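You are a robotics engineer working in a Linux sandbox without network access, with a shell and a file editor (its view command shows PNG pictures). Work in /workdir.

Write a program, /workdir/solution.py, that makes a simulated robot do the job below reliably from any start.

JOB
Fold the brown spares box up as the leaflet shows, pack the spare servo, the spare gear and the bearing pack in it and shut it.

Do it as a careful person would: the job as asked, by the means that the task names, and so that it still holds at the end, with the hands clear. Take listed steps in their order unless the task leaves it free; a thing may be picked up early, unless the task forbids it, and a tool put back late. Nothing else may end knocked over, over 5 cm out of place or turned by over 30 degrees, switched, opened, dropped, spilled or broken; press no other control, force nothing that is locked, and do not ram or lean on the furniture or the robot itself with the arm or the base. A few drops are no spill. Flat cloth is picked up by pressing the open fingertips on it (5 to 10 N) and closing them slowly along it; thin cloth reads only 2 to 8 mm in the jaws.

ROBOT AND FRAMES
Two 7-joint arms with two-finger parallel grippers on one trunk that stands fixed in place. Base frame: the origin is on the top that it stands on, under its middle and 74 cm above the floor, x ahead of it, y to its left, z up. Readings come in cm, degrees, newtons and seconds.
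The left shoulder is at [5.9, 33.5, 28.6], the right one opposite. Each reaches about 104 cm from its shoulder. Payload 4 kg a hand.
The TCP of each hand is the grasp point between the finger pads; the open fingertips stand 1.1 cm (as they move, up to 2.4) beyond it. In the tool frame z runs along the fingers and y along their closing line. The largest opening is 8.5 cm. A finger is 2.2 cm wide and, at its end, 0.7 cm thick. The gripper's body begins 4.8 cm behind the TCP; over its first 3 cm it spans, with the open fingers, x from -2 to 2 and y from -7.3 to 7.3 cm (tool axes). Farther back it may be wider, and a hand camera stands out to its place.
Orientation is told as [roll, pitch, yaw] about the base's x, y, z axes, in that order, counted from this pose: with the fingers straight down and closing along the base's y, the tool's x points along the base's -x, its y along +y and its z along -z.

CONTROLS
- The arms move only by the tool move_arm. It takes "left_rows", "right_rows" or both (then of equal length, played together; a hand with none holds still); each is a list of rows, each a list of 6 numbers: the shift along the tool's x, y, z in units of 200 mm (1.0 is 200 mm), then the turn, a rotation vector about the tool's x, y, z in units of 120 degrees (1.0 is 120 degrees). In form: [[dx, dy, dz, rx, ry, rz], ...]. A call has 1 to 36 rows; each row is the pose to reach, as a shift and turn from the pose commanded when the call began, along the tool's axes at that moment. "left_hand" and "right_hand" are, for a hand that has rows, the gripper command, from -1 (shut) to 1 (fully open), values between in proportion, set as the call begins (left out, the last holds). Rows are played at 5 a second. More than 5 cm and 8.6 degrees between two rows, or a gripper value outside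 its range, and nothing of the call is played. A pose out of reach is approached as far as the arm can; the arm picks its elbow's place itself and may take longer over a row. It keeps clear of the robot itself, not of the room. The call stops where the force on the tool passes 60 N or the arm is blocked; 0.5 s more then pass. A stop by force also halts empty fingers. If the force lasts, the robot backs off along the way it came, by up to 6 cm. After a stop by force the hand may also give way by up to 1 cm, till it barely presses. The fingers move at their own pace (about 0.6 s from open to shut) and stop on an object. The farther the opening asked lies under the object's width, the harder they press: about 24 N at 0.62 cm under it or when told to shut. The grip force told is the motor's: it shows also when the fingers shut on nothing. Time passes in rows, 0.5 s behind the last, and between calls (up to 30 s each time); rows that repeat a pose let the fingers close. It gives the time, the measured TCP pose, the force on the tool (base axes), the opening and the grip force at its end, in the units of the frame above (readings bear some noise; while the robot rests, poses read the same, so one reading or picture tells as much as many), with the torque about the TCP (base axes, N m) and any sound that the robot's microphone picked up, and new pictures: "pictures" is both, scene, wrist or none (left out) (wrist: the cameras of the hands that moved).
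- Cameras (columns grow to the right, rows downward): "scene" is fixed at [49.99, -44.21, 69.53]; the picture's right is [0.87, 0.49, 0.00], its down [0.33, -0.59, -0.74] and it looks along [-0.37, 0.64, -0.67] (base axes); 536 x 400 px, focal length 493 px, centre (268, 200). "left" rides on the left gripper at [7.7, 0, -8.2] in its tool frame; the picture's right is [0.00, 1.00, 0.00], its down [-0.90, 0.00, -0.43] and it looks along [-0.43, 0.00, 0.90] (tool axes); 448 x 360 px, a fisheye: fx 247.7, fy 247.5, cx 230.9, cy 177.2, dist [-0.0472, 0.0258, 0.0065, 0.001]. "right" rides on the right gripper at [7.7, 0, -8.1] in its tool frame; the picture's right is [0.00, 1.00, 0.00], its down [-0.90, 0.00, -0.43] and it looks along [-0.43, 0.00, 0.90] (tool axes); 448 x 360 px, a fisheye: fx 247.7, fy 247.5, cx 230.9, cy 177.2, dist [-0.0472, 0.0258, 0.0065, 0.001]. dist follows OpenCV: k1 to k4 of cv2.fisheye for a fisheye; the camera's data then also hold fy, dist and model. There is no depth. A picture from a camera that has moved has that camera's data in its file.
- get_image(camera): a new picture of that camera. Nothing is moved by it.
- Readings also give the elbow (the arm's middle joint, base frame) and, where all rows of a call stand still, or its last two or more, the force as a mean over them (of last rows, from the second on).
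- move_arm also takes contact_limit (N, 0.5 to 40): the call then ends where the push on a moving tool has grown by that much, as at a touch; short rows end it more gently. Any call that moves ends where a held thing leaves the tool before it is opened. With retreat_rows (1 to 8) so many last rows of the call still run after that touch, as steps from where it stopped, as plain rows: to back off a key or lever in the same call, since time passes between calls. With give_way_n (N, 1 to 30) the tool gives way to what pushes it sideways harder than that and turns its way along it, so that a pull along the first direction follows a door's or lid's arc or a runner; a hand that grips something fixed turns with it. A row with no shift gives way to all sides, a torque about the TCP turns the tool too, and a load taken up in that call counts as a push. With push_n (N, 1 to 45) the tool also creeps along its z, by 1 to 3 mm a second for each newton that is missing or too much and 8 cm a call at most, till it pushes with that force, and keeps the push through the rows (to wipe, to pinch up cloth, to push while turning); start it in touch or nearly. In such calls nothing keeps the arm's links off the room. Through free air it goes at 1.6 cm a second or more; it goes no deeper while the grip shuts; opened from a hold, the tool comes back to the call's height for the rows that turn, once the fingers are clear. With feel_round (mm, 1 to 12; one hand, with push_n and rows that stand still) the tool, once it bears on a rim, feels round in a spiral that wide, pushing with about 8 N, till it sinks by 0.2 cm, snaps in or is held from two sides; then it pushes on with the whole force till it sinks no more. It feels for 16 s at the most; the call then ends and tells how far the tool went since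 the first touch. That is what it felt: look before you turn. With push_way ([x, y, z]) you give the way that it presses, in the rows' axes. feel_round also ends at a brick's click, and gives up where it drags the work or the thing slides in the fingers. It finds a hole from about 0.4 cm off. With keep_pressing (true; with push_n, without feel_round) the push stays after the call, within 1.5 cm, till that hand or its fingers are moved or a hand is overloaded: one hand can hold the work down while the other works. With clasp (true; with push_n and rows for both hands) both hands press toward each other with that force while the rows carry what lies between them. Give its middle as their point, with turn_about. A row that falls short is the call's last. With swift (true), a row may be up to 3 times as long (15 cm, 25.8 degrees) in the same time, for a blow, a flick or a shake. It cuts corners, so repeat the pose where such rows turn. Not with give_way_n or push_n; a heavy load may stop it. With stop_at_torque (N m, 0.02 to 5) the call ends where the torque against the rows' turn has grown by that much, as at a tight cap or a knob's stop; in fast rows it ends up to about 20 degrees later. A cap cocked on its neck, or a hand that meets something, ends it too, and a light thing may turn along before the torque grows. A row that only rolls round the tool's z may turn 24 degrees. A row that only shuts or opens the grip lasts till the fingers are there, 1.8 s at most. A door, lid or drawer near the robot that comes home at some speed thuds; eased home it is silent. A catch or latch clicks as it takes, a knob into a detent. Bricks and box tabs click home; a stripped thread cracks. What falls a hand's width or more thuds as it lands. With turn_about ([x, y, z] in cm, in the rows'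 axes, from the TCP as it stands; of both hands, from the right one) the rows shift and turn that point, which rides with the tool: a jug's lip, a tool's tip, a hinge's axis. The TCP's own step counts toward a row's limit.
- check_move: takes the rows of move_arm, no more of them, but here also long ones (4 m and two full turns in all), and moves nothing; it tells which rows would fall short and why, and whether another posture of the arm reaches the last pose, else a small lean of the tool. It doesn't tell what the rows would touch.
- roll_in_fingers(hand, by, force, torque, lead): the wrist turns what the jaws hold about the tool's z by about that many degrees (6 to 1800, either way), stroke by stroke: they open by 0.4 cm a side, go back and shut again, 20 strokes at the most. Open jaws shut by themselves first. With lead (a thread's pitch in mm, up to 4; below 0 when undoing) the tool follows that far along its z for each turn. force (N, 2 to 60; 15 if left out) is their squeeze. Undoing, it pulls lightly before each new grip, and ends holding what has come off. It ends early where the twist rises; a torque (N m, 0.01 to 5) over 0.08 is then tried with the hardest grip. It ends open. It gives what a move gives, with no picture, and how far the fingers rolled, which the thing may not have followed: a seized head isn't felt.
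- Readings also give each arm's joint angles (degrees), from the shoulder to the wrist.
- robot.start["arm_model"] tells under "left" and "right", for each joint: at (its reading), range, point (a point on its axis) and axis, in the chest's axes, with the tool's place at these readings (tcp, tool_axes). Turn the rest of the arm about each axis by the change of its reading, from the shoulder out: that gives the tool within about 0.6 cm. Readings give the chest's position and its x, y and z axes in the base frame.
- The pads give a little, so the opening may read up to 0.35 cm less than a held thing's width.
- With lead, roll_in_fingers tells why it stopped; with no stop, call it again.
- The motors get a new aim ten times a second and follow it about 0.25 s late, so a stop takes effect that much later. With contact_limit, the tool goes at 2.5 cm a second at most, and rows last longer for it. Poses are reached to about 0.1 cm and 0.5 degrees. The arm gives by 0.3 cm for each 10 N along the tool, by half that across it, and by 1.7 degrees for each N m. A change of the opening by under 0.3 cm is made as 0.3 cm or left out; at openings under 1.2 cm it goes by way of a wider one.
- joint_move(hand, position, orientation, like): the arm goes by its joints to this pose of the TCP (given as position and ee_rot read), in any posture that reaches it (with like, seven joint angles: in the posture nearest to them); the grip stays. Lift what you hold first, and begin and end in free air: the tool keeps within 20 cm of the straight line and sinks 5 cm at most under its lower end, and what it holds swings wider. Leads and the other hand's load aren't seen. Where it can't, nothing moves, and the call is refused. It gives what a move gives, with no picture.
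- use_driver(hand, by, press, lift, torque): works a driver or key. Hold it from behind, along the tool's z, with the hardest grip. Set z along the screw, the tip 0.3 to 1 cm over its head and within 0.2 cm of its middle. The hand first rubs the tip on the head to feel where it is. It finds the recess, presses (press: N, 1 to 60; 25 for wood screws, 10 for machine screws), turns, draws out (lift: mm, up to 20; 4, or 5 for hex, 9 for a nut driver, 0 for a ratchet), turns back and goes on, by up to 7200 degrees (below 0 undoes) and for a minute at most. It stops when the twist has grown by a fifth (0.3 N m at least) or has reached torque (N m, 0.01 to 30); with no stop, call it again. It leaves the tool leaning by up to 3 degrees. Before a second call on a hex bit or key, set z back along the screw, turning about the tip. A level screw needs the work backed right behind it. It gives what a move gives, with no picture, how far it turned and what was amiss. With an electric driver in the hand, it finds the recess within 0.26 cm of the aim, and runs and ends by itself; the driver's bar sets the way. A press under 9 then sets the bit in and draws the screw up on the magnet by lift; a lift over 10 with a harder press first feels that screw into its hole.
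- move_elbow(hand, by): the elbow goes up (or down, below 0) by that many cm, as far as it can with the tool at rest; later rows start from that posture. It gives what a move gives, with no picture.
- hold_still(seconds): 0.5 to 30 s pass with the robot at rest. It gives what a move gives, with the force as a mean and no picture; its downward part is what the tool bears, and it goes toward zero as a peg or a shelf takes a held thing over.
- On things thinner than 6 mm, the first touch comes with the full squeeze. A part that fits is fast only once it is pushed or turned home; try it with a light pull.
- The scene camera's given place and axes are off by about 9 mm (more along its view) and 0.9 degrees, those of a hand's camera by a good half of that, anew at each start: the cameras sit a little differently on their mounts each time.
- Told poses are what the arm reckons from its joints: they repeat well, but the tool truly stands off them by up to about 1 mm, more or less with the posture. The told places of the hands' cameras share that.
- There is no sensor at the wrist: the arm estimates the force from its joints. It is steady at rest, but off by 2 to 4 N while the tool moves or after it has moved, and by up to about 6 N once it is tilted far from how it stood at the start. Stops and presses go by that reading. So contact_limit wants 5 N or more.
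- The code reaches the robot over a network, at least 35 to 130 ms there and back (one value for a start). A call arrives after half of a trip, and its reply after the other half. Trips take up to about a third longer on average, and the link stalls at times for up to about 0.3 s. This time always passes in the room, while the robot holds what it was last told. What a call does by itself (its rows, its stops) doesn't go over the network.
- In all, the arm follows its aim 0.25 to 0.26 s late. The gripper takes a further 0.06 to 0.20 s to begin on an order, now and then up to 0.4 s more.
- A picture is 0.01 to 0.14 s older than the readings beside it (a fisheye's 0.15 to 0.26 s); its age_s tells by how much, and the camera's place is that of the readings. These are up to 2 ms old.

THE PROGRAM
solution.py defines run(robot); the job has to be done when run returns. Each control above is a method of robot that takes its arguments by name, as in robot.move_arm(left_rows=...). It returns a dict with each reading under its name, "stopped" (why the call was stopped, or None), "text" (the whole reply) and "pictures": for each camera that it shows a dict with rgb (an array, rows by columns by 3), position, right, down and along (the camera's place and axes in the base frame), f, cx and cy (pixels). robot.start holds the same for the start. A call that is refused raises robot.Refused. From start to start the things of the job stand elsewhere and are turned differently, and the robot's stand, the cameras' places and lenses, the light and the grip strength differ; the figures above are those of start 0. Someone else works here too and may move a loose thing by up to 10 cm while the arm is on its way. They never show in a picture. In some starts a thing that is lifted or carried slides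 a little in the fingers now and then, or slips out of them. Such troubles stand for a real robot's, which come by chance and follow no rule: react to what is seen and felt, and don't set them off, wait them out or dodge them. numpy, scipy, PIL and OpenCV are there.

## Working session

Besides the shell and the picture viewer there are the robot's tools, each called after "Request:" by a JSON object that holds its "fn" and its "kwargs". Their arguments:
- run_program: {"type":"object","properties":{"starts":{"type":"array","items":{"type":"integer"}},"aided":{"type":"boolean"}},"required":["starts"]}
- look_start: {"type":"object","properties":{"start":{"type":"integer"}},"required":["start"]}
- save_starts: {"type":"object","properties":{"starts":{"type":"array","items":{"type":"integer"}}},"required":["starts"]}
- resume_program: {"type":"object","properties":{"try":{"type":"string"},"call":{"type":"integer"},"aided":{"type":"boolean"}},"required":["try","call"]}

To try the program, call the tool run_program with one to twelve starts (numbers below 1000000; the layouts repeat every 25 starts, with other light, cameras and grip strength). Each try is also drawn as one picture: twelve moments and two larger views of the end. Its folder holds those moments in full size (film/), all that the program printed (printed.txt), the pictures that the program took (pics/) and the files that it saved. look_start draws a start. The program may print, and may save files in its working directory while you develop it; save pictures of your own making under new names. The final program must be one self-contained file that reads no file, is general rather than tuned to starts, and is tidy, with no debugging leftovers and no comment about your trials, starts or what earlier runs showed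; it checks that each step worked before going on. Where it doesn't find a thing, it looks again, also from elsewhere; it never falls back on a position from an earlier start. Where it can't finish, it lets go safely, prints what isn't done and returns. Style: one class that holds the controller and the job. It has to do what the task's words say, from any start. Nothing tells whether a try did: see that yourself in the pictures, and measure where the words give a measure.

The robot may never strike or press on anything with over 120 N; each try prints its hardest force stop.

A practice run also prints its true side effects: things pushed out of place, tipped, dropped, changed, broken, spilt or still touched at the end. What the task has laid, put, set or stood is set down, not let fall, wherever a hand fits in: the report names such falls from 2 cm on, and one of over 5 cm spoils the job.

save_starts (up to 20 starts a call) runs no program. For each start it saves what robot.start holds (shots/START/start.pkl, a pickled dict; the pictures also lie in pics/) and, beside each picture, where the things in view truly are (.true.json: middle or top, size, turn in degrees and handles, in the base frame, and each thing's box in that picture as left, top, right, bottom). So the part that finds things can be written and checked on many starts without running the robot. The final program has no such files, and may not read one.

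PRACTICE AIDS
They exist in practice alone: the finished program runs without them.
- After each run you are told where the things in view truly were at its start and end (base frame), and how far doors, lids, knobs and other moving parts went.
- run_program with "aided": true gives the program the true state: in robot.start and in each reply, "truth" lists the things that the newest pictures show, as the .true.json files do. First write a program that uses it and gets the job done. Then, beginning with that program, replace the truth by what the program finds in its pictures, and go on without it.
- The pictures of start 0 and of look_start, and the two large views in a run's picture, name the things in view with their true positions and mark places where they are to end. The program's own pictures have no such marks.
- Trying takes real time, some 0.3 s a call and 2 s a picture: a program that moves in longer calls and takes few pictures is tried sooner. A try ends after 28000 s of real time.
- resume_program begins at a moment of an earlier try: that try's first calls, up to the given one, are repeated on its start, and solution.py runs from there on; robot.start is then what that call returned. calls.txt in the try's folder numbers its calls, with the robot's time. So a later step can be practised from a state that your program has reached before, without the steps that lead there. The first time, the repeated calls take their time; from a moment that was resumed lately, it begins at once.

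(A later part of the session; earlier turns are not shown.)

```bash
cd /workdir; cat src/b_vision.py
```

```text
# --------------------------------------------------------------------------------------- vision
def chroma(rgb):
    """Brightness, and the shares of red over green and of green over blue."""
    light = rgb.sum(-1) + 20.0
    return light, (rgb[..., 0] - rgb[..., 1]) / light, (rgb[..., 1] - rgb[..., 2]) / light


def colour_gains(pictures):
    """The gains that take a camera's colour cast out, judged by the teal table top."""
    rgb = np.concatenate([picture["rgb"].reshape(-1, 3) for picture in pictures]).astype(float)
    light, warm, yellow = chroma(rgb)
    teal = (warm < -0.07) & (yellow > -0.03) & (yellow < 0.08) & (light > 120)
    if teal.sum() < 2000:
        return np.ones(3)
    gains = TABLE_COLOUR / np.median(rgb[teal], 0)
    return (gains / gains[1]) ** [0.5, 1.0, 1.0]


def make_view(camera, picture, gains, mount, robot_balls):
    """A picture with its camera's data and its pixels sorted by colour, without the robot's own parts."""
    rgb = cv2.GaussianBlur((picture["rgb"] * gains).astype(np.float32), (0, 0), 0.7)
    view = SimpleNamespace(
        camera=camera, mount=mount, redness=rgb[..., 0] - rgb[..., 1], size=np.array(rgb.shape[1::-1]),
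        position=np.array(picture["position"], float), axes=np.array([picture[k] for k in ("right", "down", "along")]),
        focal=np.array([picture["f"], picture.get("fy", picture["f"])]), centre=np.array([picture["cx"], picture["cy"]]),
        dist=np.array(picture["dist"]) if picture.get("model") == "fisheye" else None)
    hidden = np.zeros(rgb.shape[:2], np.uint8)
    for centre, radius in zip(*robot_balls):
        sight = centre - view.position
        if sight @ view.axes[2] > 0.3 * np.linalg.norm(sight) and np.linalg.norm(sight) > 1.5 * radius:
            across = unit(np.cross(sight, view.axes[0]))
            rim = centre + 1.1 * radius * spin(unit(sight), np.arange(0.0, 360.0, 30.0)) @ across
            cv2.fillConvexPoly(hidden, np.clip(project(view, rim), -2e3, 2e3).astype(np.int32), 1)
    view.hidden = hidden > 0
    light, warm, yellow = chroma(rgb)
    colours = {"card": (warm > 0.03) & (warm < 0.17) & (yellow > 0.06) & (yellow < 0.19) & (light > 90),
               "paper": (warm > -0.02) & (warm < 0.12) & (yellow > 0.0) & (yellow < 0.18) & (light > 200)}
    view.colours = {name: mask & ~view.hidden for name, mask in colours.items()}
    view.colours.update({"table": (warm < -0.04) & (yellow > -0.01) & (yellow < 0.07) & (light > 70),
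                         "spare servo": (yellow < -0.03) & (warm < 0.01) & (light > 130),
                         "spare gear": (warm > 0.2) & (yellow < 0.12) & (light > 70),
                         "bearing pack": (yellow > 0.21) & (warm > 0.02) & (warm < 0.25) & (light > 110)})
    view.shade = np.log(light)
    return view


def camera_frame(view):
    """The camera's place and axes, with the error of its mount taken out."""
    return view.position + view.mount[:3] @ view.axes, Rotation.from_rotvec(view.mount[3:], degrees=True).as_matrix() @ view.axes


def lens_stretch(dist, angle):
    return 1.0 + angle ** 2 * np.polyval(dist[::-1], angle ** 2)


def project(view, points):
    position, axes = camera_frame(view)
    local = (points - position) @ axes.T
    if view.dist is None:
        scale = 1.0 / np.maximum(local[..., 2], 1e-3)
    else:
        radius = np.maximum(np.hypot(local[..., 0], local[..., 1]), 1e-9)
        angle = np.minimum(np.arctan2(radius, local[..., 2]), 1.4)
        scale = angle * lens_stretch(view.dist, angle) / radius
    return view.centre + view.focal * local[..., :2] * scale[..., None]


def unproject(view, pixels, height):
    """Where the rays of pixels meet a level plane; far away if they do not."""
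    position, axes = camera_frame(view)
    flat = (pixels - view.centre) / view.focal
    depth = np.ones(flat.shape[:-1])
    if view.dist is not None:
        angle = radius = np.maximum(np.linalg.norm(flat, axis=-1), 1e-9)
        for _ in range(5):
            angle = radius / lens_stretch(view.dist, angle)
        depth = radius / np.tan(angle)
    rays = np.concatenate([flat, depth[..., None]], -1) @ axes
    return position + rays * ((height - position[2]) / np.minimum(rays[..., 2], -1e-3))[..., None]


def sample(image, pixels):
    """An image's values at pixels; zero outside it."""
    pixels = np.clip(pixels, -9.0, 9e3)
    return map_coordinates(image.astype(np.float32), [pixels[..., 1], pixels[..., 0]], order=1)


def inside(polygon, points):
    """How far points lie inside a convex, anticlockwise polygon."""
    along = unit(np.roll(polygon, -1, 0) - polygon)
    offset = points[..., None, :2] - polygon
    return (along[:, 0] * offset[..., 1] - along[:, 1] * offset[..., 0]).min(-1)


def find_table(views):
    """The corners of the table top, anticlockwise."""
    bare = np.zeros(GROUND.shape[:2], np.uint8)
    for view in views:
        seen = cv2.erode(view.colours["table"].astype(np.uint8), np.ones((3, 3), np.uint8))
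        near = np.linalg.norm(GROUND - view.position, axis=-1) < 2.5 * view.position[2]
        bare |= (sample(seen, project(view, GROUND)) > 0.9) & near
    count, labels, stats, _ = cv2.connectedComponentsWithStats(cv2.morphologyEx(bare, cv2.MORPH_OPEN, np.ones((5, 5), np.uint8)))
    large = [n for n in range(1, count) if stats[n, cv2.CC_STAT_AREA] > 200]
    if not large:
        return None
    corners = cv2.boxPoints(cv2.minAreaRect(GROUND[np.isin(labels, large)][:, :2].astype(np.float32))).astype(float)
    return corners if inside(corners, corners.mean(0)) > 0 else corners[::-1]


def over_table(view, table):
    """The pixels that would show the table if nothing stood on it."""
    return inside(table, unproject(view, np.stack(np.meshgrid(*map(np.arange, view.size)), -1), 0.0)) > 1.0


def search(views, evidence, points, weights, allowed, yaws):
    """Slide a set of weighted points over the table.  Returns poses that the evidence favours, best first."""
    rows, columns = np.nonzero(allowed)
    low, high = np.array([rows.min(), columns.min()]), np.array([rows.max(), columns.max()]) + 1
    reach = int(np.linalg.norm(points[:, :2], axis=1).max()) + 2
    ground = GROUND[0, 0] + np.stack(np.meshgrid(*[np.arange(a - reach, b + reach) for a, b in zip(low, high)], [0.0],
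                                                 indexing="ij"), -1)[:, :, 0]
    levels = np.round(points[:, 2])
    maps = {}
    for z in np.unique(levels):
        votes = np.array([sample(image, project(view, ground + z * Z)) for view, image in zip(views, evidence)])
        maps[z] = votes.sum(0) / ((np.abs(votes) > 0.2).sum(0, dtype=np.float32) + 0.5)
    barred = np.where(allowed[low[0]:high[0], low[1]:high[1]], 0.0, -np.inf).astype(np.float32)
    peaks = []
    for yaw in yaws:
        score = barred.copy()
        for (i, j), z, weight in zip(np.round(points @ spin(Z, yaw).T)[:, :2].astype(int) + reach, levels, weights):
            score += np.float32(weight) * maps[z][i:i + score.shape[0], j:j + score.shape[1]]
        cell = np.unravel_index(np.argmax(score), score.shape)
        peaks.append((score[cell], np.array([*GROUND[tuple(low + cell)][:2], yaw])))
    poses = []
    for _, pose in sorted(peaks, key=lambda peak: -peak[0]):
        if all(abs(wrap(pose[2] - other[2])) > 20 for other in poses):
            poses.append(pose)
    return poses


def find_walls(views, table):
    """The table's sides that run along a white wall: a point and the inward normal of each."""
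    walls = []
    for a, b in zip(table, np.roll(table, -1, 0)):
        inward = np.cross(Z, unit(np.append(b - a, 0.0)))
        points = np.linspace([*a, 0.0], [*b, 0.0], 30) - 4.0 * inward + np.array([1.0, 4.0, 7.0])[:, None, None] * Z
        white, seen = 0.0, 1.0
        for view in (view for view in views if view.camera in HANDS):
            pixels = project(view, points)
            white += sample(view.colours["paper"] & ~view.colours["card"], pixels).sum()
            seen += sample(~view.hidden, pixels).sum()
        if white > 0.45 * seen:
            walls.append((np.append(a, 0.0), inward))
    return walls


def find_leaflet(views, table, walls):
    """The easel's pose, with its back to a wall: its face must show paper, and the table must show round it."""
    face = [(x, EASEL_SLOPE * z - 9.65, z) for x in np.linspace(-20, 20, 9) for z in (1, 4, 10, 18, 25)]
    beside = [(x, EASEL_SLOPE * z - 9.65, z) for x in (-22.5, 22.5) for z in (1, 4, 10, 18)]
    before = [(x, -11.0, 0) for x in np.linspace(-20, 20, 9)]
    evidence = []
    for view in views:
        white = (view.colours["paper"] & ~view.colours["card"]).astype(np.uint8)
        printed = cv2.morphologyEx(white, cv2.MORPH_CLOSE, np.ones((25, 25), np.uint8)) & view.colours["card"]
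        evidence.append((white | printed) * (0.5 + 0.5 * over_table(view, table)) - view.colours["table"] * 4.0)
    weights = [1.0] * len(face) + [-0.25] * len(beside + before)
    yaws = [yaw for yaw in range(-180, 180, 2) if not walls or any(heading(yaw - 90.0) @ inward > 0.75 for _, inward in walls)]
    return search(views, evidence, np.array(face + beside + before), weights, inside(table, GROUND) > 8, yaws)[0]


def outline_points(spacing):
    """Points round every panel of the flat blank: name -> (points, outward directions)."""
    found = {}
    for name, (_, _, _, outline) in PANELS.items():
        corners = np.array([[x, y, 0.0] for x, y in outline])
        sense = np.sign(cv2.contourArea(corners[:, :2].astype(np.float32), oriented=True))
        points, outward = [], []
        for a, b in zip(corners, np.roll(corners, -1, 0)):
            length = np.linalg.norm(b - a)
            for t in np.linspace(0.5, length - 0.5, int(length / spacing) + 1) / length if length > 1.5 else ():
                points.append(a + t * (b - a)), outward.append(sense * np.cross(unit(b - a), Z))
        found[name] = (np.array(points), np.array(outward))
    return found


RIM = outline_points(0.8)
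RIM_PANEL = np.concatenate([[n] * len(points) for n, (points, _) in enumerate(RIM.values())])
RIM_POINT, RIM_OUTWARD = (np.concatenate(part) for part in zip(*RIM.values()))


def rim_creases():
    """For each point of the rim, the number of the panel whose crease it lies on, or -1 on a cut edge."""
    found = np.full(len(RIM_POINT), -1)
    for n, (_, crease, outward, outline) in list(enumerate(PANELS.values()))[1:]:
        along = (RIM_POINT[:, :2] > np.min(outline, 0) - 0.1) & (RIM_POINT[:, :2] < np.max(outline, 0) + 0.1)
        found[along.all(1) & (np.abs((RIM_POINT - [*crease, 0.0]) @ outward) < 0.2)] = n
    return found


RIM_CREASE = rim_creases()


def folded(pose, angles, panels, points):
    """Points of the flat blank, each on the panel of that number, in the base frame."""
    rotations, shifts = (np.array(part) for part in zip(*fold(angles).values()))
    return to_world(pose, np.einsum("nij,...nj->...ni", rotations[panels], points) + shifts[panels])


def box_rim(angles):
    """Points round all the panels, in the box frame."""
    return folded((0, 0, 0), angles, RIM_PANEL[::3], RIM_POINT[::3])


def search_box(views, table, angles, near=None):
    """The box's likeliest poses, anywhere on the table or within some way of a pose."""
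    within, beyond = (folded((0, 0, 0), angles, RIM_PANEL, RIM_POINT + step * RIM_OUTWARD)[::2] for step in (-0.7, 1.5))
    beyond = beyond[(beyond[:, 2] < 1.0) & (cdist(beyond[:, :2], within[:, :2]).min(1) > 2.0)]
    beyond = beyond[(np.abs(beyond[:, 0]) > 10.0) | (np.abs(beyond[:, 1]) > 8.0)]
    evidence = [(view.colours["card"] & over_table(view, table)) - 1.5 * view.colours["table"] for view in views]
    allowed, yaws = inside(table, GROUND) > 2, np.arange(-180.0, 180.0, 4.0)
    if near is not None:
        allowed &= np.linalg.norm(GROUND[..., :2] - near[:2], axis=-1) < 16
        yaws = near[2] + np.arange(-45.0, 46.0, 3.0)
    return search(views, evidence, np.concatenate([within, beyond]), [1.0] * len(within) + [-1.0] * len(beyond), allowed, yaws)


def silhouette(view, pose, angles):
    """The box's edges that this view shows against the background: panels, flat points, pixels, normals."""
    faces = np.array([0.0, CARD])[:, None, None] * Z
    edge, within, ahead = (project(view, folded(pose, angles, RIM_PANEL, RIM_POINT + step + faces))
                           for step in (0.0, -0.3 * RIM_OUTWARD, 0.1 * np.cross(Z, RIM_OUTWARD)))
    normals = unit((ahead - edge)[0, :, ::-1] * [1, -1])
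    normals *= np.sign(((edge - within)[0] * normals).sum(-1))[:, None]
    upper = ((edge[1] - edge[0]) * normals).sum(-1) > 0
    pixels = np.where(upper[:, None], edge[1], edge[0])
    mask = np.zeros(view.size[::-1], np.uint8)
    for n, (_, _, _, outline) in enumerate(PANELS.values()):
        corners = np.array([[x, y, CARD / 2] for x, y in outline])
        loop = np.linspace(corners, np.roll(corners, -1, 0), 6, axis=1).reshape(-1, 3)
        loop = project(view, folded(pose, angles, np.full(len(loop), n), loop))
        cv2.fillPoly(mask, [np.round(np.clip(loop, -2e3, 2e3) * 8).astype(np.int32)], 1, shift=3)
    covered = sample(mask, pixels + np.array([2.0, 3.5, 5.0])[:, None, None] * normals).max(0) > 0.5
    keep = ~covered & (pixels > 4).all(-1) & (pixels < view.size - 5).all(-1)
    return RIM_PANEL[keep], (RIM_POINT + upper[:, None] * CARD * Z)[keep], pixels[keep], normals[keep]


def match_edges(view, pose, angles, reach):
    """Look along each silhouette normal, within reach cm, for the step from card to table.

    Returns the edges for which one was found, with the pixels found, and how many edges are
    at odds with the picture: they have the table on both sides or nowhere near.
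    """
    panels, points, pixels, normals = silhouette(view, pose, angles)
    scale = view.focal[0] / np.linalg.norm(folded(pose, angles, panels, points) - view.position, axis=-1)
    span = np.maximum(reach * scale, 2.0)
    steps = np.arange(-np.ceil(span.max(initial=2.0)) - 4, np.ceil(span.max(initial=2.0)) + 4.1, 0.5)
    line = pixels[:, None] + steps[:, None] * normals[:, None]
    redness, card, table = (sample(image, line) for image in (view.redness, view.colours["card"], view.colours["table"]))
    slope = np.roll(redness, 2, 1) - np.roll(redness, -2, 1)
    valid = (np.roll(card, 6, 1) > 0.5) & (np.roll(table, -6, 1) > 0.5) & (np.abs(steps) <= span[:, None])
    valid &= (slope >= np.roll(slope, 1, 1)) & (slope >= np.roll(slope, -1, 1)) & (slope > 6)
    at = np.argmin(np.where(valid, np.abs(steps), 1e3), axis=1)
    found, rows = valid.any(1), np.arange(len(at))
    before, peak, after = (slope[rows, (at + k) % len(steps)] for k in (-1, 0, 1))
    offset = steps[at] + 0.25 * (before - after) / np.minimum(before - 2 * peak + after, -1e-6)
    middle = len(steps) // 2
    missing = ~found & (table[:, middle - 8:middle - 3].min(1) > 0.5)
    return (panels[found], points[found], (pixels + offset[:, None] * normals)[found], normals[found]), panels[missing]


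def fit_box(views, pose, angles, free, reaches=(1.5, 0.8, 0.4, 0.3), tune=False):
    """Fit the box's pose and its free creases (name -> how far each may be off) to the views' edges.

    With tune, the errors of the cameras' mounts are fitted too, and left in the views.
    """
    cameras = sorted({view.camera for view in views}) if tune else []
    start = np.concatenate([pose, [angles.get(name, 0.0) for name in free], np.zeros(6 * len(cameras))])
    leeway = np.concatenate([[5.0, 5.0, 15.0], list(free.values()), *(MOUNT_ERROR[camera] for camera in cameras)])

    def unpack(values):
        for view in views if tune else ():
            view.mount = values[3 + len(free):].reshape(-1, 6)[cameras.index(view.camera)]
        return values[:3], {**angles, **dict(zip(free, values[3:]))}

    def errors(values):
        state = unpack(values)
        edges = [((project(view, folded(*state, panels, points)) - pixels) * normals).sum(-1)
                 for view, ((panels, points, pixels, normals), _) in zip(views, matches)]
        return np.concatenate([*edges, 2.0 * (values - start) / leeway])

    values = start
    for reach in reaches:
        matches = [match_edges(view, *unpack(values), reach) for view in views]
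        result = least_squares(errors, values, loss="soft_l1", f_scale=max(0.7, 3.0 * reach), x_scale=leeway, max_nfev=8)
        values = result.x
    pose, angles = unpack(values)
    doubt = 2.0 * np.sqrt(np.diag(np.linalg.inv(result.jac.T @ result.jac)))
    found = np.bincount(np.concatenate([edges[0] for edges, _ in matches]), minlength=len(PANELS))
    missing = np.bincount(np.concatenate([panels for _, panels in matches]), minlength=len(PANELS))
    return SimpleNamespace(pose=pose, angles=angles, found=dict(zip(PANELS, found)), missing=dict(zip(PANELS, missing)),
                           doubt=dict(zip(["x", "y", "yaw", *free], doubt)), error=np.median(np.abs(result.fun)))


def merit(fit):
    return sum(fit.found.values()) - 2 * sum(fit.missing.values())


def is_sound(fit):
    found, missing = sum(fit.found.values()), sum(fit.missing.values())
    return found > 60 and missing < 0.15 * found and max(fit.doubt["x"], fit.doubt["y"]) < 0.3


def locate_box(views, table, angles, near=None):
    """Search for the box, and fit the likeliest of its poses."""
    fits = (fit_box(views, pose, angles, {}, reaches=(1.5, 0.8)) for pose in search_box(views, table, angles, near)[:3])
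    return fit_box(views, max(fits, key=merit).pose, angles, {})


def in_sight(view, pose, angles, points):
    """Whether no panel stands between the camera and each point."""
    eye, local = to_local(pose, view.position), to_local(pose, points)
    clear = np.ones(len(points), bool)
    for name, (rot, shift) in fold(angles).items():
        a, b = ((place - shift) @ rot - CARD / 2 * Z for place in (local, eye))
        hit = (a + (b - a) * (a[:, 2] / (a[:, 2] - b[2]))[:, None])[:, :2]
        within = (hit > np.min(PANELS[name][3], 0)) & (hit < np.max(PANELS[name][3], 0))
        clear &= ~(within.all(1) & (a[:, 2] * np.sign(b[2]) < -0.1))
    return clear


def likeness(views, pose, angles):
    """How well a state of the box fits: its cut edges and folds show as lines, and its panels not as table."""
    marked = np.array([angles.get(name, 0.0) > 30 for name in PANELS] + [True])[RIM_CREASE]
    edge, ahead, within = (folded(pose, angles, RIM_PANEL, RIM_POINT + CARD / 2 * Z + step)
                           for step in (0.0, 0.1 * np.cross(Z, RIM_OUTWARD), -0.6 * RIM_OUTWARD))
    score = 0.0
    for view in views:
        pixels = project(view, edge)
        normals = unit((project(view, ahead) - pixels)[:, ::-1] * [1, -1])
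        span = 0.5 + CARD * view.focal[0] / np.linalg.norm(edge - view.position, axis=-1)
        line = pixels + np.linspace(-1, 1, 9)[:, None, None] * span[:, None] * normals
        seen = marked & (sample(~view.hidden, line).min(0) > 0.9) & in_sight(view, pose, angles, edge)
        contrast = np.minimum(np.ptp(sample(view.shade, line), axis=0) / 0.2, 1.0)
        score += 2.0 * (seen * (contrast - 0.6) - sample(view.colours["table"], project(view, within))).sum()
    return score


def read_creases(views, pose, guess, names):
    """Turn the named creases one by one to where they fit best; unseen ones stay as guessed."""
    angles, trials = dict(guess), np.arange(-6.0, 125.0, 2.0)
    for name in names + names[:-1]:
        scores = np.array([likeness(views, pose, {**angles, name: a}) for a in trials])
        scores -= 0.25 * np.minimum(np.abs(trials - guess.get(name, 0.0)), 30.0)
        angles[name] = float(trials[np.argmax(np.convolve(scores - scores.min(), [1, 2, 3, 2, 1], "same"))])
    return angles


def read_box(views, guesses, names, near, table=None):
    """The box's likeliest state, from guesses at its creases; with the table given, its pose is searched for."""
    fits = []
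    for guess in guesses:
        fit = fit_box(views, near, guess, {}) if table is None else locate_box(views, table, guess, near)
        if names:
            fit = fit_box(views, fit.pose, read_creases(views, fit.pose, guess, names), dict.fromkeys(names, 3.0))
        fits.append(fit)
    return max(fits, key=lambda fit: likeness(views, fit.pose, fit.angles) + 8.0 * (fit is fits[0]))


def item_corners(name):
    """The corners of the coloured part of an item."""
    length, width, heights = ITEMS[name].patch
    if name == "spare gear":
        ring = heading(np.arange(0.0, 360.0, 15.0)) * length / 2
    else:
        ring = np.array([[x * length / 2, y * width / 2, 0.0] for x in (-1, 1) for y in (-1, 1)])
    return np.concatenate([ring + z * Z for z in heights])


def find_item(views, name, table):
    """An item's pose from the view that shows it best, and how good that is in cm; None if none does."""
    directions, corners = heading(np.arange(0.0, 360.0, 15.0))[:, :2], item_corners(name)
    length, width, heights = ITEMS[name].patch
    best = None
    for view in views:
        mask = cv2.morphologyEx(view.colours[name].astype(np.uint8), cv2.MORPH_CLOSE, np.ones((3, 3), np.uint8))
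        for contour in cv2.findContours(mask, cv2.RETR_EXTERNAL, cv2.CHAIN_APPROX_NONE)[0]:
            pixels = contour[:, 0].astype(float)
            top = unproject(view, pixels, heights[-1])
            area = cv2.contourArea(cv2.convexHull(top[:, :2].astype(np.float32))) / (length * width)
            cut = pixels.min() < 1 or (pixels > view.size - 2).any() or sample(view.hidden, pixels).mean() > 0.2
            if cut or not 0.4 < area < 3.0 or inside(table, top.mean(0)) < -1:
                continue
            extent = (pixels @ directions.T).max(0)
            scale = view.focal[0] / np.linalg.norm(top.mean(0) - view.position)

            def errors(values):
                return np.append((project(view, to_world(values[:3], corners)) @ directions.T).max(0) + values[3] - extent, values[3])

            result = min((least_squares(errors, [*top.mean(0)[:2], yaw, 0.0], x_scale=[1, 1, 20, 1], max_nfev=15)
                          for yaw in (0, 60, 120)), key=lambda r: r.cost)
            misfit = np.sqrt(np.mean(result.fun ** 2))
            doubt = (misfit + (1.5 if view.camera == "scene" else 0.8)) / scale
            if misfit < 0.7 + 0.12 * scale and (best is None or doubt < best[1]):
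                best = (result.x[:3], doubt)
    return best
```

```bash
cd /workdir; cat src/d_plan.py src/e_see.py
```

```text
    # --------------------------------------------------------------------------------- planning
    def placed(self, pose, stroke, index):
        """The places and orientations of a stroke's variant in the base frame."""
        return to_world(pose, stroke.places[index]), spin(Z, pose[2]) @ stroke.turns[index]

    def reach_costs(self, hand, poses, stroke):
        """What each variant of a stroke costs this arm, for each pose of the thing that it acts on."""
        poses = np.reshape(poses, (-1, 1, 1, 3))
        places = to_world(poses, stroke.places[:, stroke.samples])
        turns = spin(Z, poses[..., 2]) @ stroke.turns[:, stroke.samples]
        joints = arm_joints(hand, places, turns)
        across = -np.sign(SHOULDER[hand][1]) * places[..., -1, 1]
        cost = stroke.cost + shortfall(joint_room(joints).min(-1), 9.0, 0.0) + 0.06 * np.maximum(across, 0.0)
        cost += 1.5 * (np.abs(joints[..., 5]).max(-1) / 90.0) ** 2
        cost += 0.2 * np.maximum((-np.sign(SHOULDER[hand][1]) * joints[..., 0]).max(-1) - 95.0, 0.0)
        cost[np.abs(np.diff(joints, axis=-2)).max((-1, -2), initial=0) > 100] = np.inf
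        able = np.isfinite(cost)
        balls = arm_balls(hand, places[able], turns[able], stroke.openings.max(), elbow_place(hand, joints[able]))
        cost[able] += shortfall(self.room_gap(balls).min(-1), 4.0, 1.0)
        return cost

    def assign(self, pose, name):
        """The best way to do a step with the box at pose: its cost, the working hand and both variants."""
        def balls(hand, stroke, variants, samples):
            places, turns = (part[:, samples] for part in self.placed(pose, stroke, variants))
            return arm_balls(hand, places, turns, stroke.openings.max())

        step, best = self.steps[name], (np.inf, None, None, None)
        for hand in HANDS:
            cost = self.reach_costs(hand, pose, step.work).T - step.least
            if cost.min() + step.hold.cost.min() >= best[0]:
                continue
            cost = cost + self.reach_costs(OTHER[hand], pose, step.hold)
            i, k = np.unravel_index(np.argsort(cost + step.crowding, axis=None)[:16], cost.shape)
            gap = ball_gap(balls(hand, step.work, i, step.work.samples), balls(OTHER[hand], step.hold, k, step.beside))
            total = cost[i, k] + shortfall(gap.min(-1), *HAND_MARGIN)
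            n = int(np.argmin(total))
            if total[n] < best[0]:
                best = (float(total[n]), hand, i[n], k[n])
        return best

    def box_room(self, poses, angles, needed=()):
        """By how much the box, and some needed points, would stay on the table and off what is fixed."""
        poses = np.reshape(poses, (-1, 1, 3))
        bearing = [[x, y, 0.0] for x in (-6.5, 6.5) for y in (-9.0, 9.0)] + [[0.0, 14.0, 0.0]] + list(needed)
        clear = self.room_distance(to_world(poses, box_rim(angles))).min(-1) - 1.5
        return np.minimum(clear, inside(self.table, to_world(poses, bearing)).min(-1) - 1.0)

    def tow_leg(self, start, goal, angles, stroke):
        """The best hand and variant to slide the box straight from start to goal, or None."""
        poses = np.linspace(start, goal, int(np.abs((goal - start) / [2.0, 2.0, 6.0]).max()) + 2)
        room = self.box_room(poses, angles)
        if room.min() < min(room[0], room[-1], 0.0) - 0.5:
            return None
        costs = np.array([self.reach_costs(hand, poses, stroke).max(0) for hand in HANDS])
        hand, index = np.unravel_index(np.argmin(costs), costs.shape)
        return SimpleNamespace(hand=HANDS[hand], index=index, poses=poses) if costs.min() < 14 else None

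    def tow_legs(self, start, goal, angles, stroke):
        """One or two legs that bring the box to goal, or None."""
        goal = np.append(goal[:2], start[2] + wrap(goal[2] - start[2]))
        turning = 25.0 if raised_sides(angles) else 0.0
        for attempt in range(60):
            via = start + (goal - start) * self.random.uniform(0.1, 0.9, 3) + self.random.normal(0, attempt / 60, 3) * [10, 10, turning]
            stops = [start, via, goal] if attempt else [start, goal]
            legs = [self.tow_leg(a, b, angles, stroke) for a, b in zip(stops, stops[1:])]
            if all(legs):
                return legs
        return None

    def step_room(self, poses, name, angles):
        """What a step costs for the box being near an edge or a fixed thing."""
        work = self.steps[name].work
        moving = [crease for crease in PANELS if len({state.get(crease) for state in work.states}) > 1]
        states = [{**angles, **{crease: work.states[j].get(crease, 0.0) for crease in moving}} for j in work.samples[1::2]]
        return shortfall(np.min([self.box_room(poses, state, self.steps[name].support) for state in states], 0), 2.0, 0.0) / 3

    def next_station(self, poses, bounds, stages, here, angles):
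        """Of poses, the one at which the most of the next steps go well: the pose, those steps, and the way there."""
        def worth_at(k, exact):
            steps, worth, state = [], -np.abs(wrap(poses[k] - here)) @ toll, angles
            for stage in stages:
                ranked = sorted((bounds[name][k], name) for name in stage)
                for bound, name in ranked:
                    cost = bound
                    if exact and bound < (FAIR_COST if steps else np.inf):
                        cost = self.step_room(poses[k], name, state)[0] + self.assign(poses[k], name)[0]
                    if cost < (FAIR_COST if steps else np.inf):
                        steps, worth, state = steps + [(name, cost)], worth + FAIR_COST - cost, {**state, **OUTCOME[name]}
                if not set(stage) <= {name for name, _ in steps}:
                    break
            return worth if steps else -np.inf, steps

        toll = np.array([0.08, 0.08, 0.05] if raised_sides(angles) else [0.25, 0.25, 1e3])
        stroke = tow_stroke(angles)
        hopes = np.array([worth_at(k, False)[0] for k in range(len(poses))])
        best, station = -100.0, None
        for k in np.argsort(-hopes):
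            if hopes[k] <= best:
                break
            worth, steps = worth_at(k, True)
            legs = self.tow_legs(here, poses[k], angles, stroke) if worth > best else None
            if legs:
                best, station = worth, (poses[k], steps, legs)
        if station is None:
            raise Unfinished(f"no place was found where both arms can fold the {stages[0][0]}")
        return station

    def make_plan(self):
        """Choose the order of the steps and where the box stands for each; the flat blank cannot be turned."""
        def grid(spacing, yaws):
            offsets = np.stack(np.meshgrid(*[np.arange(-75.0, 76.0, spacing)] * 2, yaws), -1).reshape(-1, 3)
            reach = [np.linalg.norm((self.pose + offsets)[:, :2] - SHOULDER[hand][:2], axis=-1) for hand in HANDS]
            return self.pose + offsets[np.max(reach, 0) < 74]

        poses = np.concatenate([grid(1.5, [0.0]), grid(3.0, np.setdiff1d(np.arange(-180.0, 180.0, 15.0), 0.0))])
        poses = poses[(poses[:, 0] > -3) & (self.box_room(poses, self.angles) > -8)]
        stages = remaining(STAGES, self.done)
        bounds, angles = {}, self.angles
        for stage in stages:
            for name in stage:
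                step, bounds[name] = self.steps[name], self.step_room(poses, name, angles)
                for batch in np.array_split(np.flatnonzero(bounds[name] < np.inf), 20):
                    cost = np.min([self.reach_costs(hand, poses[batch], step.work) for hand in HANDS], 0)
                    bounds[name][batch] += (cost + (step.hold.cost + step.crowding).min(1)).min(1) - step.least + 0.5
            for name in stage:
                angles = {**angles, **OUTCOME[name]}
        self.plan, here, angles = [], self.pose, self.angles
        while stages:
            here, steps, legs = self.next_station(poses, bounds, stages, here, angles)
            swept = np.concatenate([to_world(leg.poses[:, None], box_rim(angles)).reshape(-1, 3) for leg in legs])
            for name, cost in steps:
                self.plan.append(SimpleNamespace(name=name, pose=here, cost=cost, swept=swept, rim=to_world(here, box_rim(angles))))
                angles, swept = {**angles, **OUTCOME[name]}, swept[:0]
            stages = remaining(stages, dict(steps))

    def in_the_way(self, spots):
        """By how much items at these spots would lie within the room that the plan still needs."""
        swept, rims = (np.concatenate([getattr(entry, part) for entry in self.plan]) for part in ("swept", "rim"))
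        near = cdist(spots[:, :2], rims[:, :2]).min(1) - 5.0
        return ITEM_RADIUS - np.minimum(near, cdist(spots[:, :2], swept[:, :2]).min(1, initial=99.0) - 1.5)

    def grasp_costs(self, hand, name, poses, height=0.0):
        """What each way of grasping an item costs this arm, for each of its poses."""
        stroke = self.grasps[name]
        cost = self.reach_costs(hand, poses, stroke)
        k, i = np.nonzero(np.isfinite(cost))
        places = to_world(poses[k], stroke.places[i, -1]) + height * Z
        opening = stroke.widths[i].max(initial=0.0) + 1.2
        gap = self.loose_gap(hand_balls(places, spin(Z, poses[k, 2]) @ stroke.turns[i, -1], opening), besides=name)
        cost[k, i] += shortfall(gap, 1.2, -0.4)
        return cost

    def choose_grasp(self, name, goals, tolls, height):
        """The best hand, grasp and goal to move an item by, or None."""
        costs = np.array([self.grasp_costs(hand, name, self.items[name][None]) + self.grasp_costs(hand, name, goals, height)
                          + tolls[:, None] for hand in HANDS])
        hand, goal, index = np.unravel_index(np.argmin(costs), costs.shape)
        return (HANDS[hand], index, goals[goal]) if costs.min() < np.inf else None

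    def free_spots(self, name):
        """Poses on the bare table, out of the plan's way, where an item may wait."""
        spots = GROUND[::4, ::4].reshape(-1, 3)
        spots = spots[(inside(self.table, spots) > 6) & (self.room_distance(spots + 3 * Z) > 8)]
        spots = spots[(self.in_the_way(spots) < -1.5) & (cdist(spots, to_world(self.pose, box_rim(self.angles))).min(1) > 8)]
        spots = spots[self.loose_gap((spots[:, None], np.array([7.0])), besides=name) > 0]
        return np.concatenate([spots + yaw * Z for yaw in range(0, 360, 60)])

    # ----------------------------------------------------------------------------------- seeing
    def robot_balls(self):
        return [np.concatenate(part) for part in zip(post_balls(), *map(self.standing_balls, HANDS))]

    def shoot(self, cameras=CAMERAS):
        """Pictures with the arms at rest, each with where the robot's parts were."""
        self.wait(0.5)
        return [(camera, self.robot.get_image(camera=camera)["pictures"][camera], self.robot_balls()) for camera in cameras]

    def views_of(self, shots):
        return [make_view(camera, picture, self.gains[camera], self.mounts[camera], balls) for camera, picture, balls in shots]

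    def peek(self, hand, spot, height, earlier):
        """Take a hand's camera over a spot, turned unlike the earlier times, which it adds to."""
        stroke = view_stroke(height)
        pose = np.array([spot[0], spot[1], 0.0])
        places, turns = self.placed(pose, stroke, slice(None))
        cost = self.reach_costs(hand, pose, stroke)[0] + shortfall(self.loose_gap(hand_balls(places[:, 0], turns[:, 0])), 4.0, 2.0)
        for turn in earlier:
            cost += 6.0 * np.maximum(turns[:, 0, :, 0] @ turn[:, 0], 0.0)
        best = np.argmin(cost)
        if cost[best] == np.inf:
            return []
        self.go(hand, places[best, 0], turns[best, 0])
        earlier.append(turns[best, 0])
        return self.shoot([hand])

    def lookouts(self, spot):
        """Pictures from one high place after another, those near a spot first."""
        spots = GROUND[::22, ::22].reshape(-1, 3)
        spots = spots[inside(self.table, spots) > 0]
        for place in spots[np.argsort(np.linalg.norm(spots[:, :2] - spot[:2], axis=-1))]:
            for hand in sorted(HANDS, key=lambda hand: abs(np.linalg.norm(place - SHOULDER[hand]) - 50.0)):
                shots = self.peek(hand, place, 30.0, [])
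                if shots:
                    yield shots
                    break

    def survey(self):
        """Find the table, the leaflet, the blank and the items from high up."""
        shots = [(camera, picture, self.robot_balls()) for camera, picture in self.robot.start["pictures"].items()]
        perches = {}
        for hand in HANDS:
            offset = (self.position[hand] - SHOULDER[hand]) * [1, 1, 0]
            perches[hand] = SHOULDER[hand] * [1, 1, 0] + np.clip(np.linalg.norm(offset), 32.0, 40.0) * unit(offset) + 44.0 * Z
            self.follow(hand, [self.position[hand] + 6.0 * Z, perches[hand]])
        shots += self.shoot(HANDS)
        for twist in (0.0, 50.0, -50.0):
            for hand, perch in perches.items():
                self.settle_posture(hand, perch, tool_turn(azimuth_of(perch - SHOULDER[hand]) + twist))
            shots += self.shoot()
            self.gains = {camera: colour_gains([picture for name, picture, _ in shots if name == camera]) for camera in CAMERAS}
            views = self.views_of(shots)
            self.table = find_table(views)
            if self.table is not None:
                break
        else:
            raise Unfinished("the table was not seen")
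        walls = find_walls(views, self.table)
        self.room = room_distances(find_leaflet(views, self.table, walls), walls)
        fit = locate_box(views, self.table, {})
        more = self.lookouts(fit.pose)
        while not is_sound(fit):
            views += self.views_of(next(more, None) or self.give_up("the blank was not found"))
            fit = locate_box(views, self.table, {})
        self.calibrate(views, fit.pose)
        self.see_items(views)
        for name in ITEMS:
            if name not in self.items:
                self.seek_item(name)

    @staticmethod
    def give_up(reason):
        raise Unfinished(reason)

    def calibrate(self, views, pose):
        """Fit the flat blank together with the errors of the cameras' mounts."""
        fit = fit_box(views, pose, {}, {}, tune=True)
        self.pose = fit.pose
        self.mounts.update({view.camera: view.mount for view in views})

    def study_blank(self):
        """Look at the flat blank closely from several sides, to know both hand cameras well."""
        shots = []
        for hand in HANDS:
            earlier = []
            for spot, height in (((0, -8, 0), 16.0), ((0, 14, 0), 18.0), ((0, 2, 0), 22.0)):
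                shots += self.peek(hand, to_world(self.pose, spot), height, earlier)
        shots += self.shoot(["scene"])
        self.calibrate(self.views_of(shots), self.pose)

    def see_items(self, views):
        """Note the items that the views show.  Returns their names."""
        seen = []
        for name in ITEMS:
            found = find_item(views, name, self.table)
            if found:
                pose, doubt = found
                old = self.items.get(name)
                if old is None or doubt < 0.25 or np.linalg.norm(pose[:2] - old[:2]) > 1.0 + 3.0 * doubt:
                    near = 0.0 if old is None else old[2]
                    pose[2] = 0.0 if name == "spare gear" else near + wrap(2 * (pose[2] - near)) / 2
                    self.items[name] = pose
                seen.append(name)
        return seen

    def seek_item(self, name):
        """Look for an item from other places."""
        for shots in self.lookouts(self.items.get(name, np.zeros(3))):
            if name in self.see_items(self.views_of(shots)):
                return
        raise Unfinished(f"the {name} was not found")

    def look(self, outcome=None):
        """Bring the box's pose up to date and, after a step, the creases that it was to change."""
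        guesses = [{**self.angles, **outcome}, self.angles] if outcome else [self.angles]
        names = list(outcome or ())[:3]
        views, more = self.views_of(self.shoot()), self.lookouts(self.pose)
        for _ in range(5):
            for searching in (False, True):
                fit = read_box(views, guesses, names, self.pose, self.table if searching else None)
                if is_sound(fit):
                    self.pose, self.angles = fit.pose, fit.angles
                    self.see_items(views)
                    return
            views = views[-3:] + self.views_of(next(more, []))
        raise Unfinished("the box was lost from sight")
```

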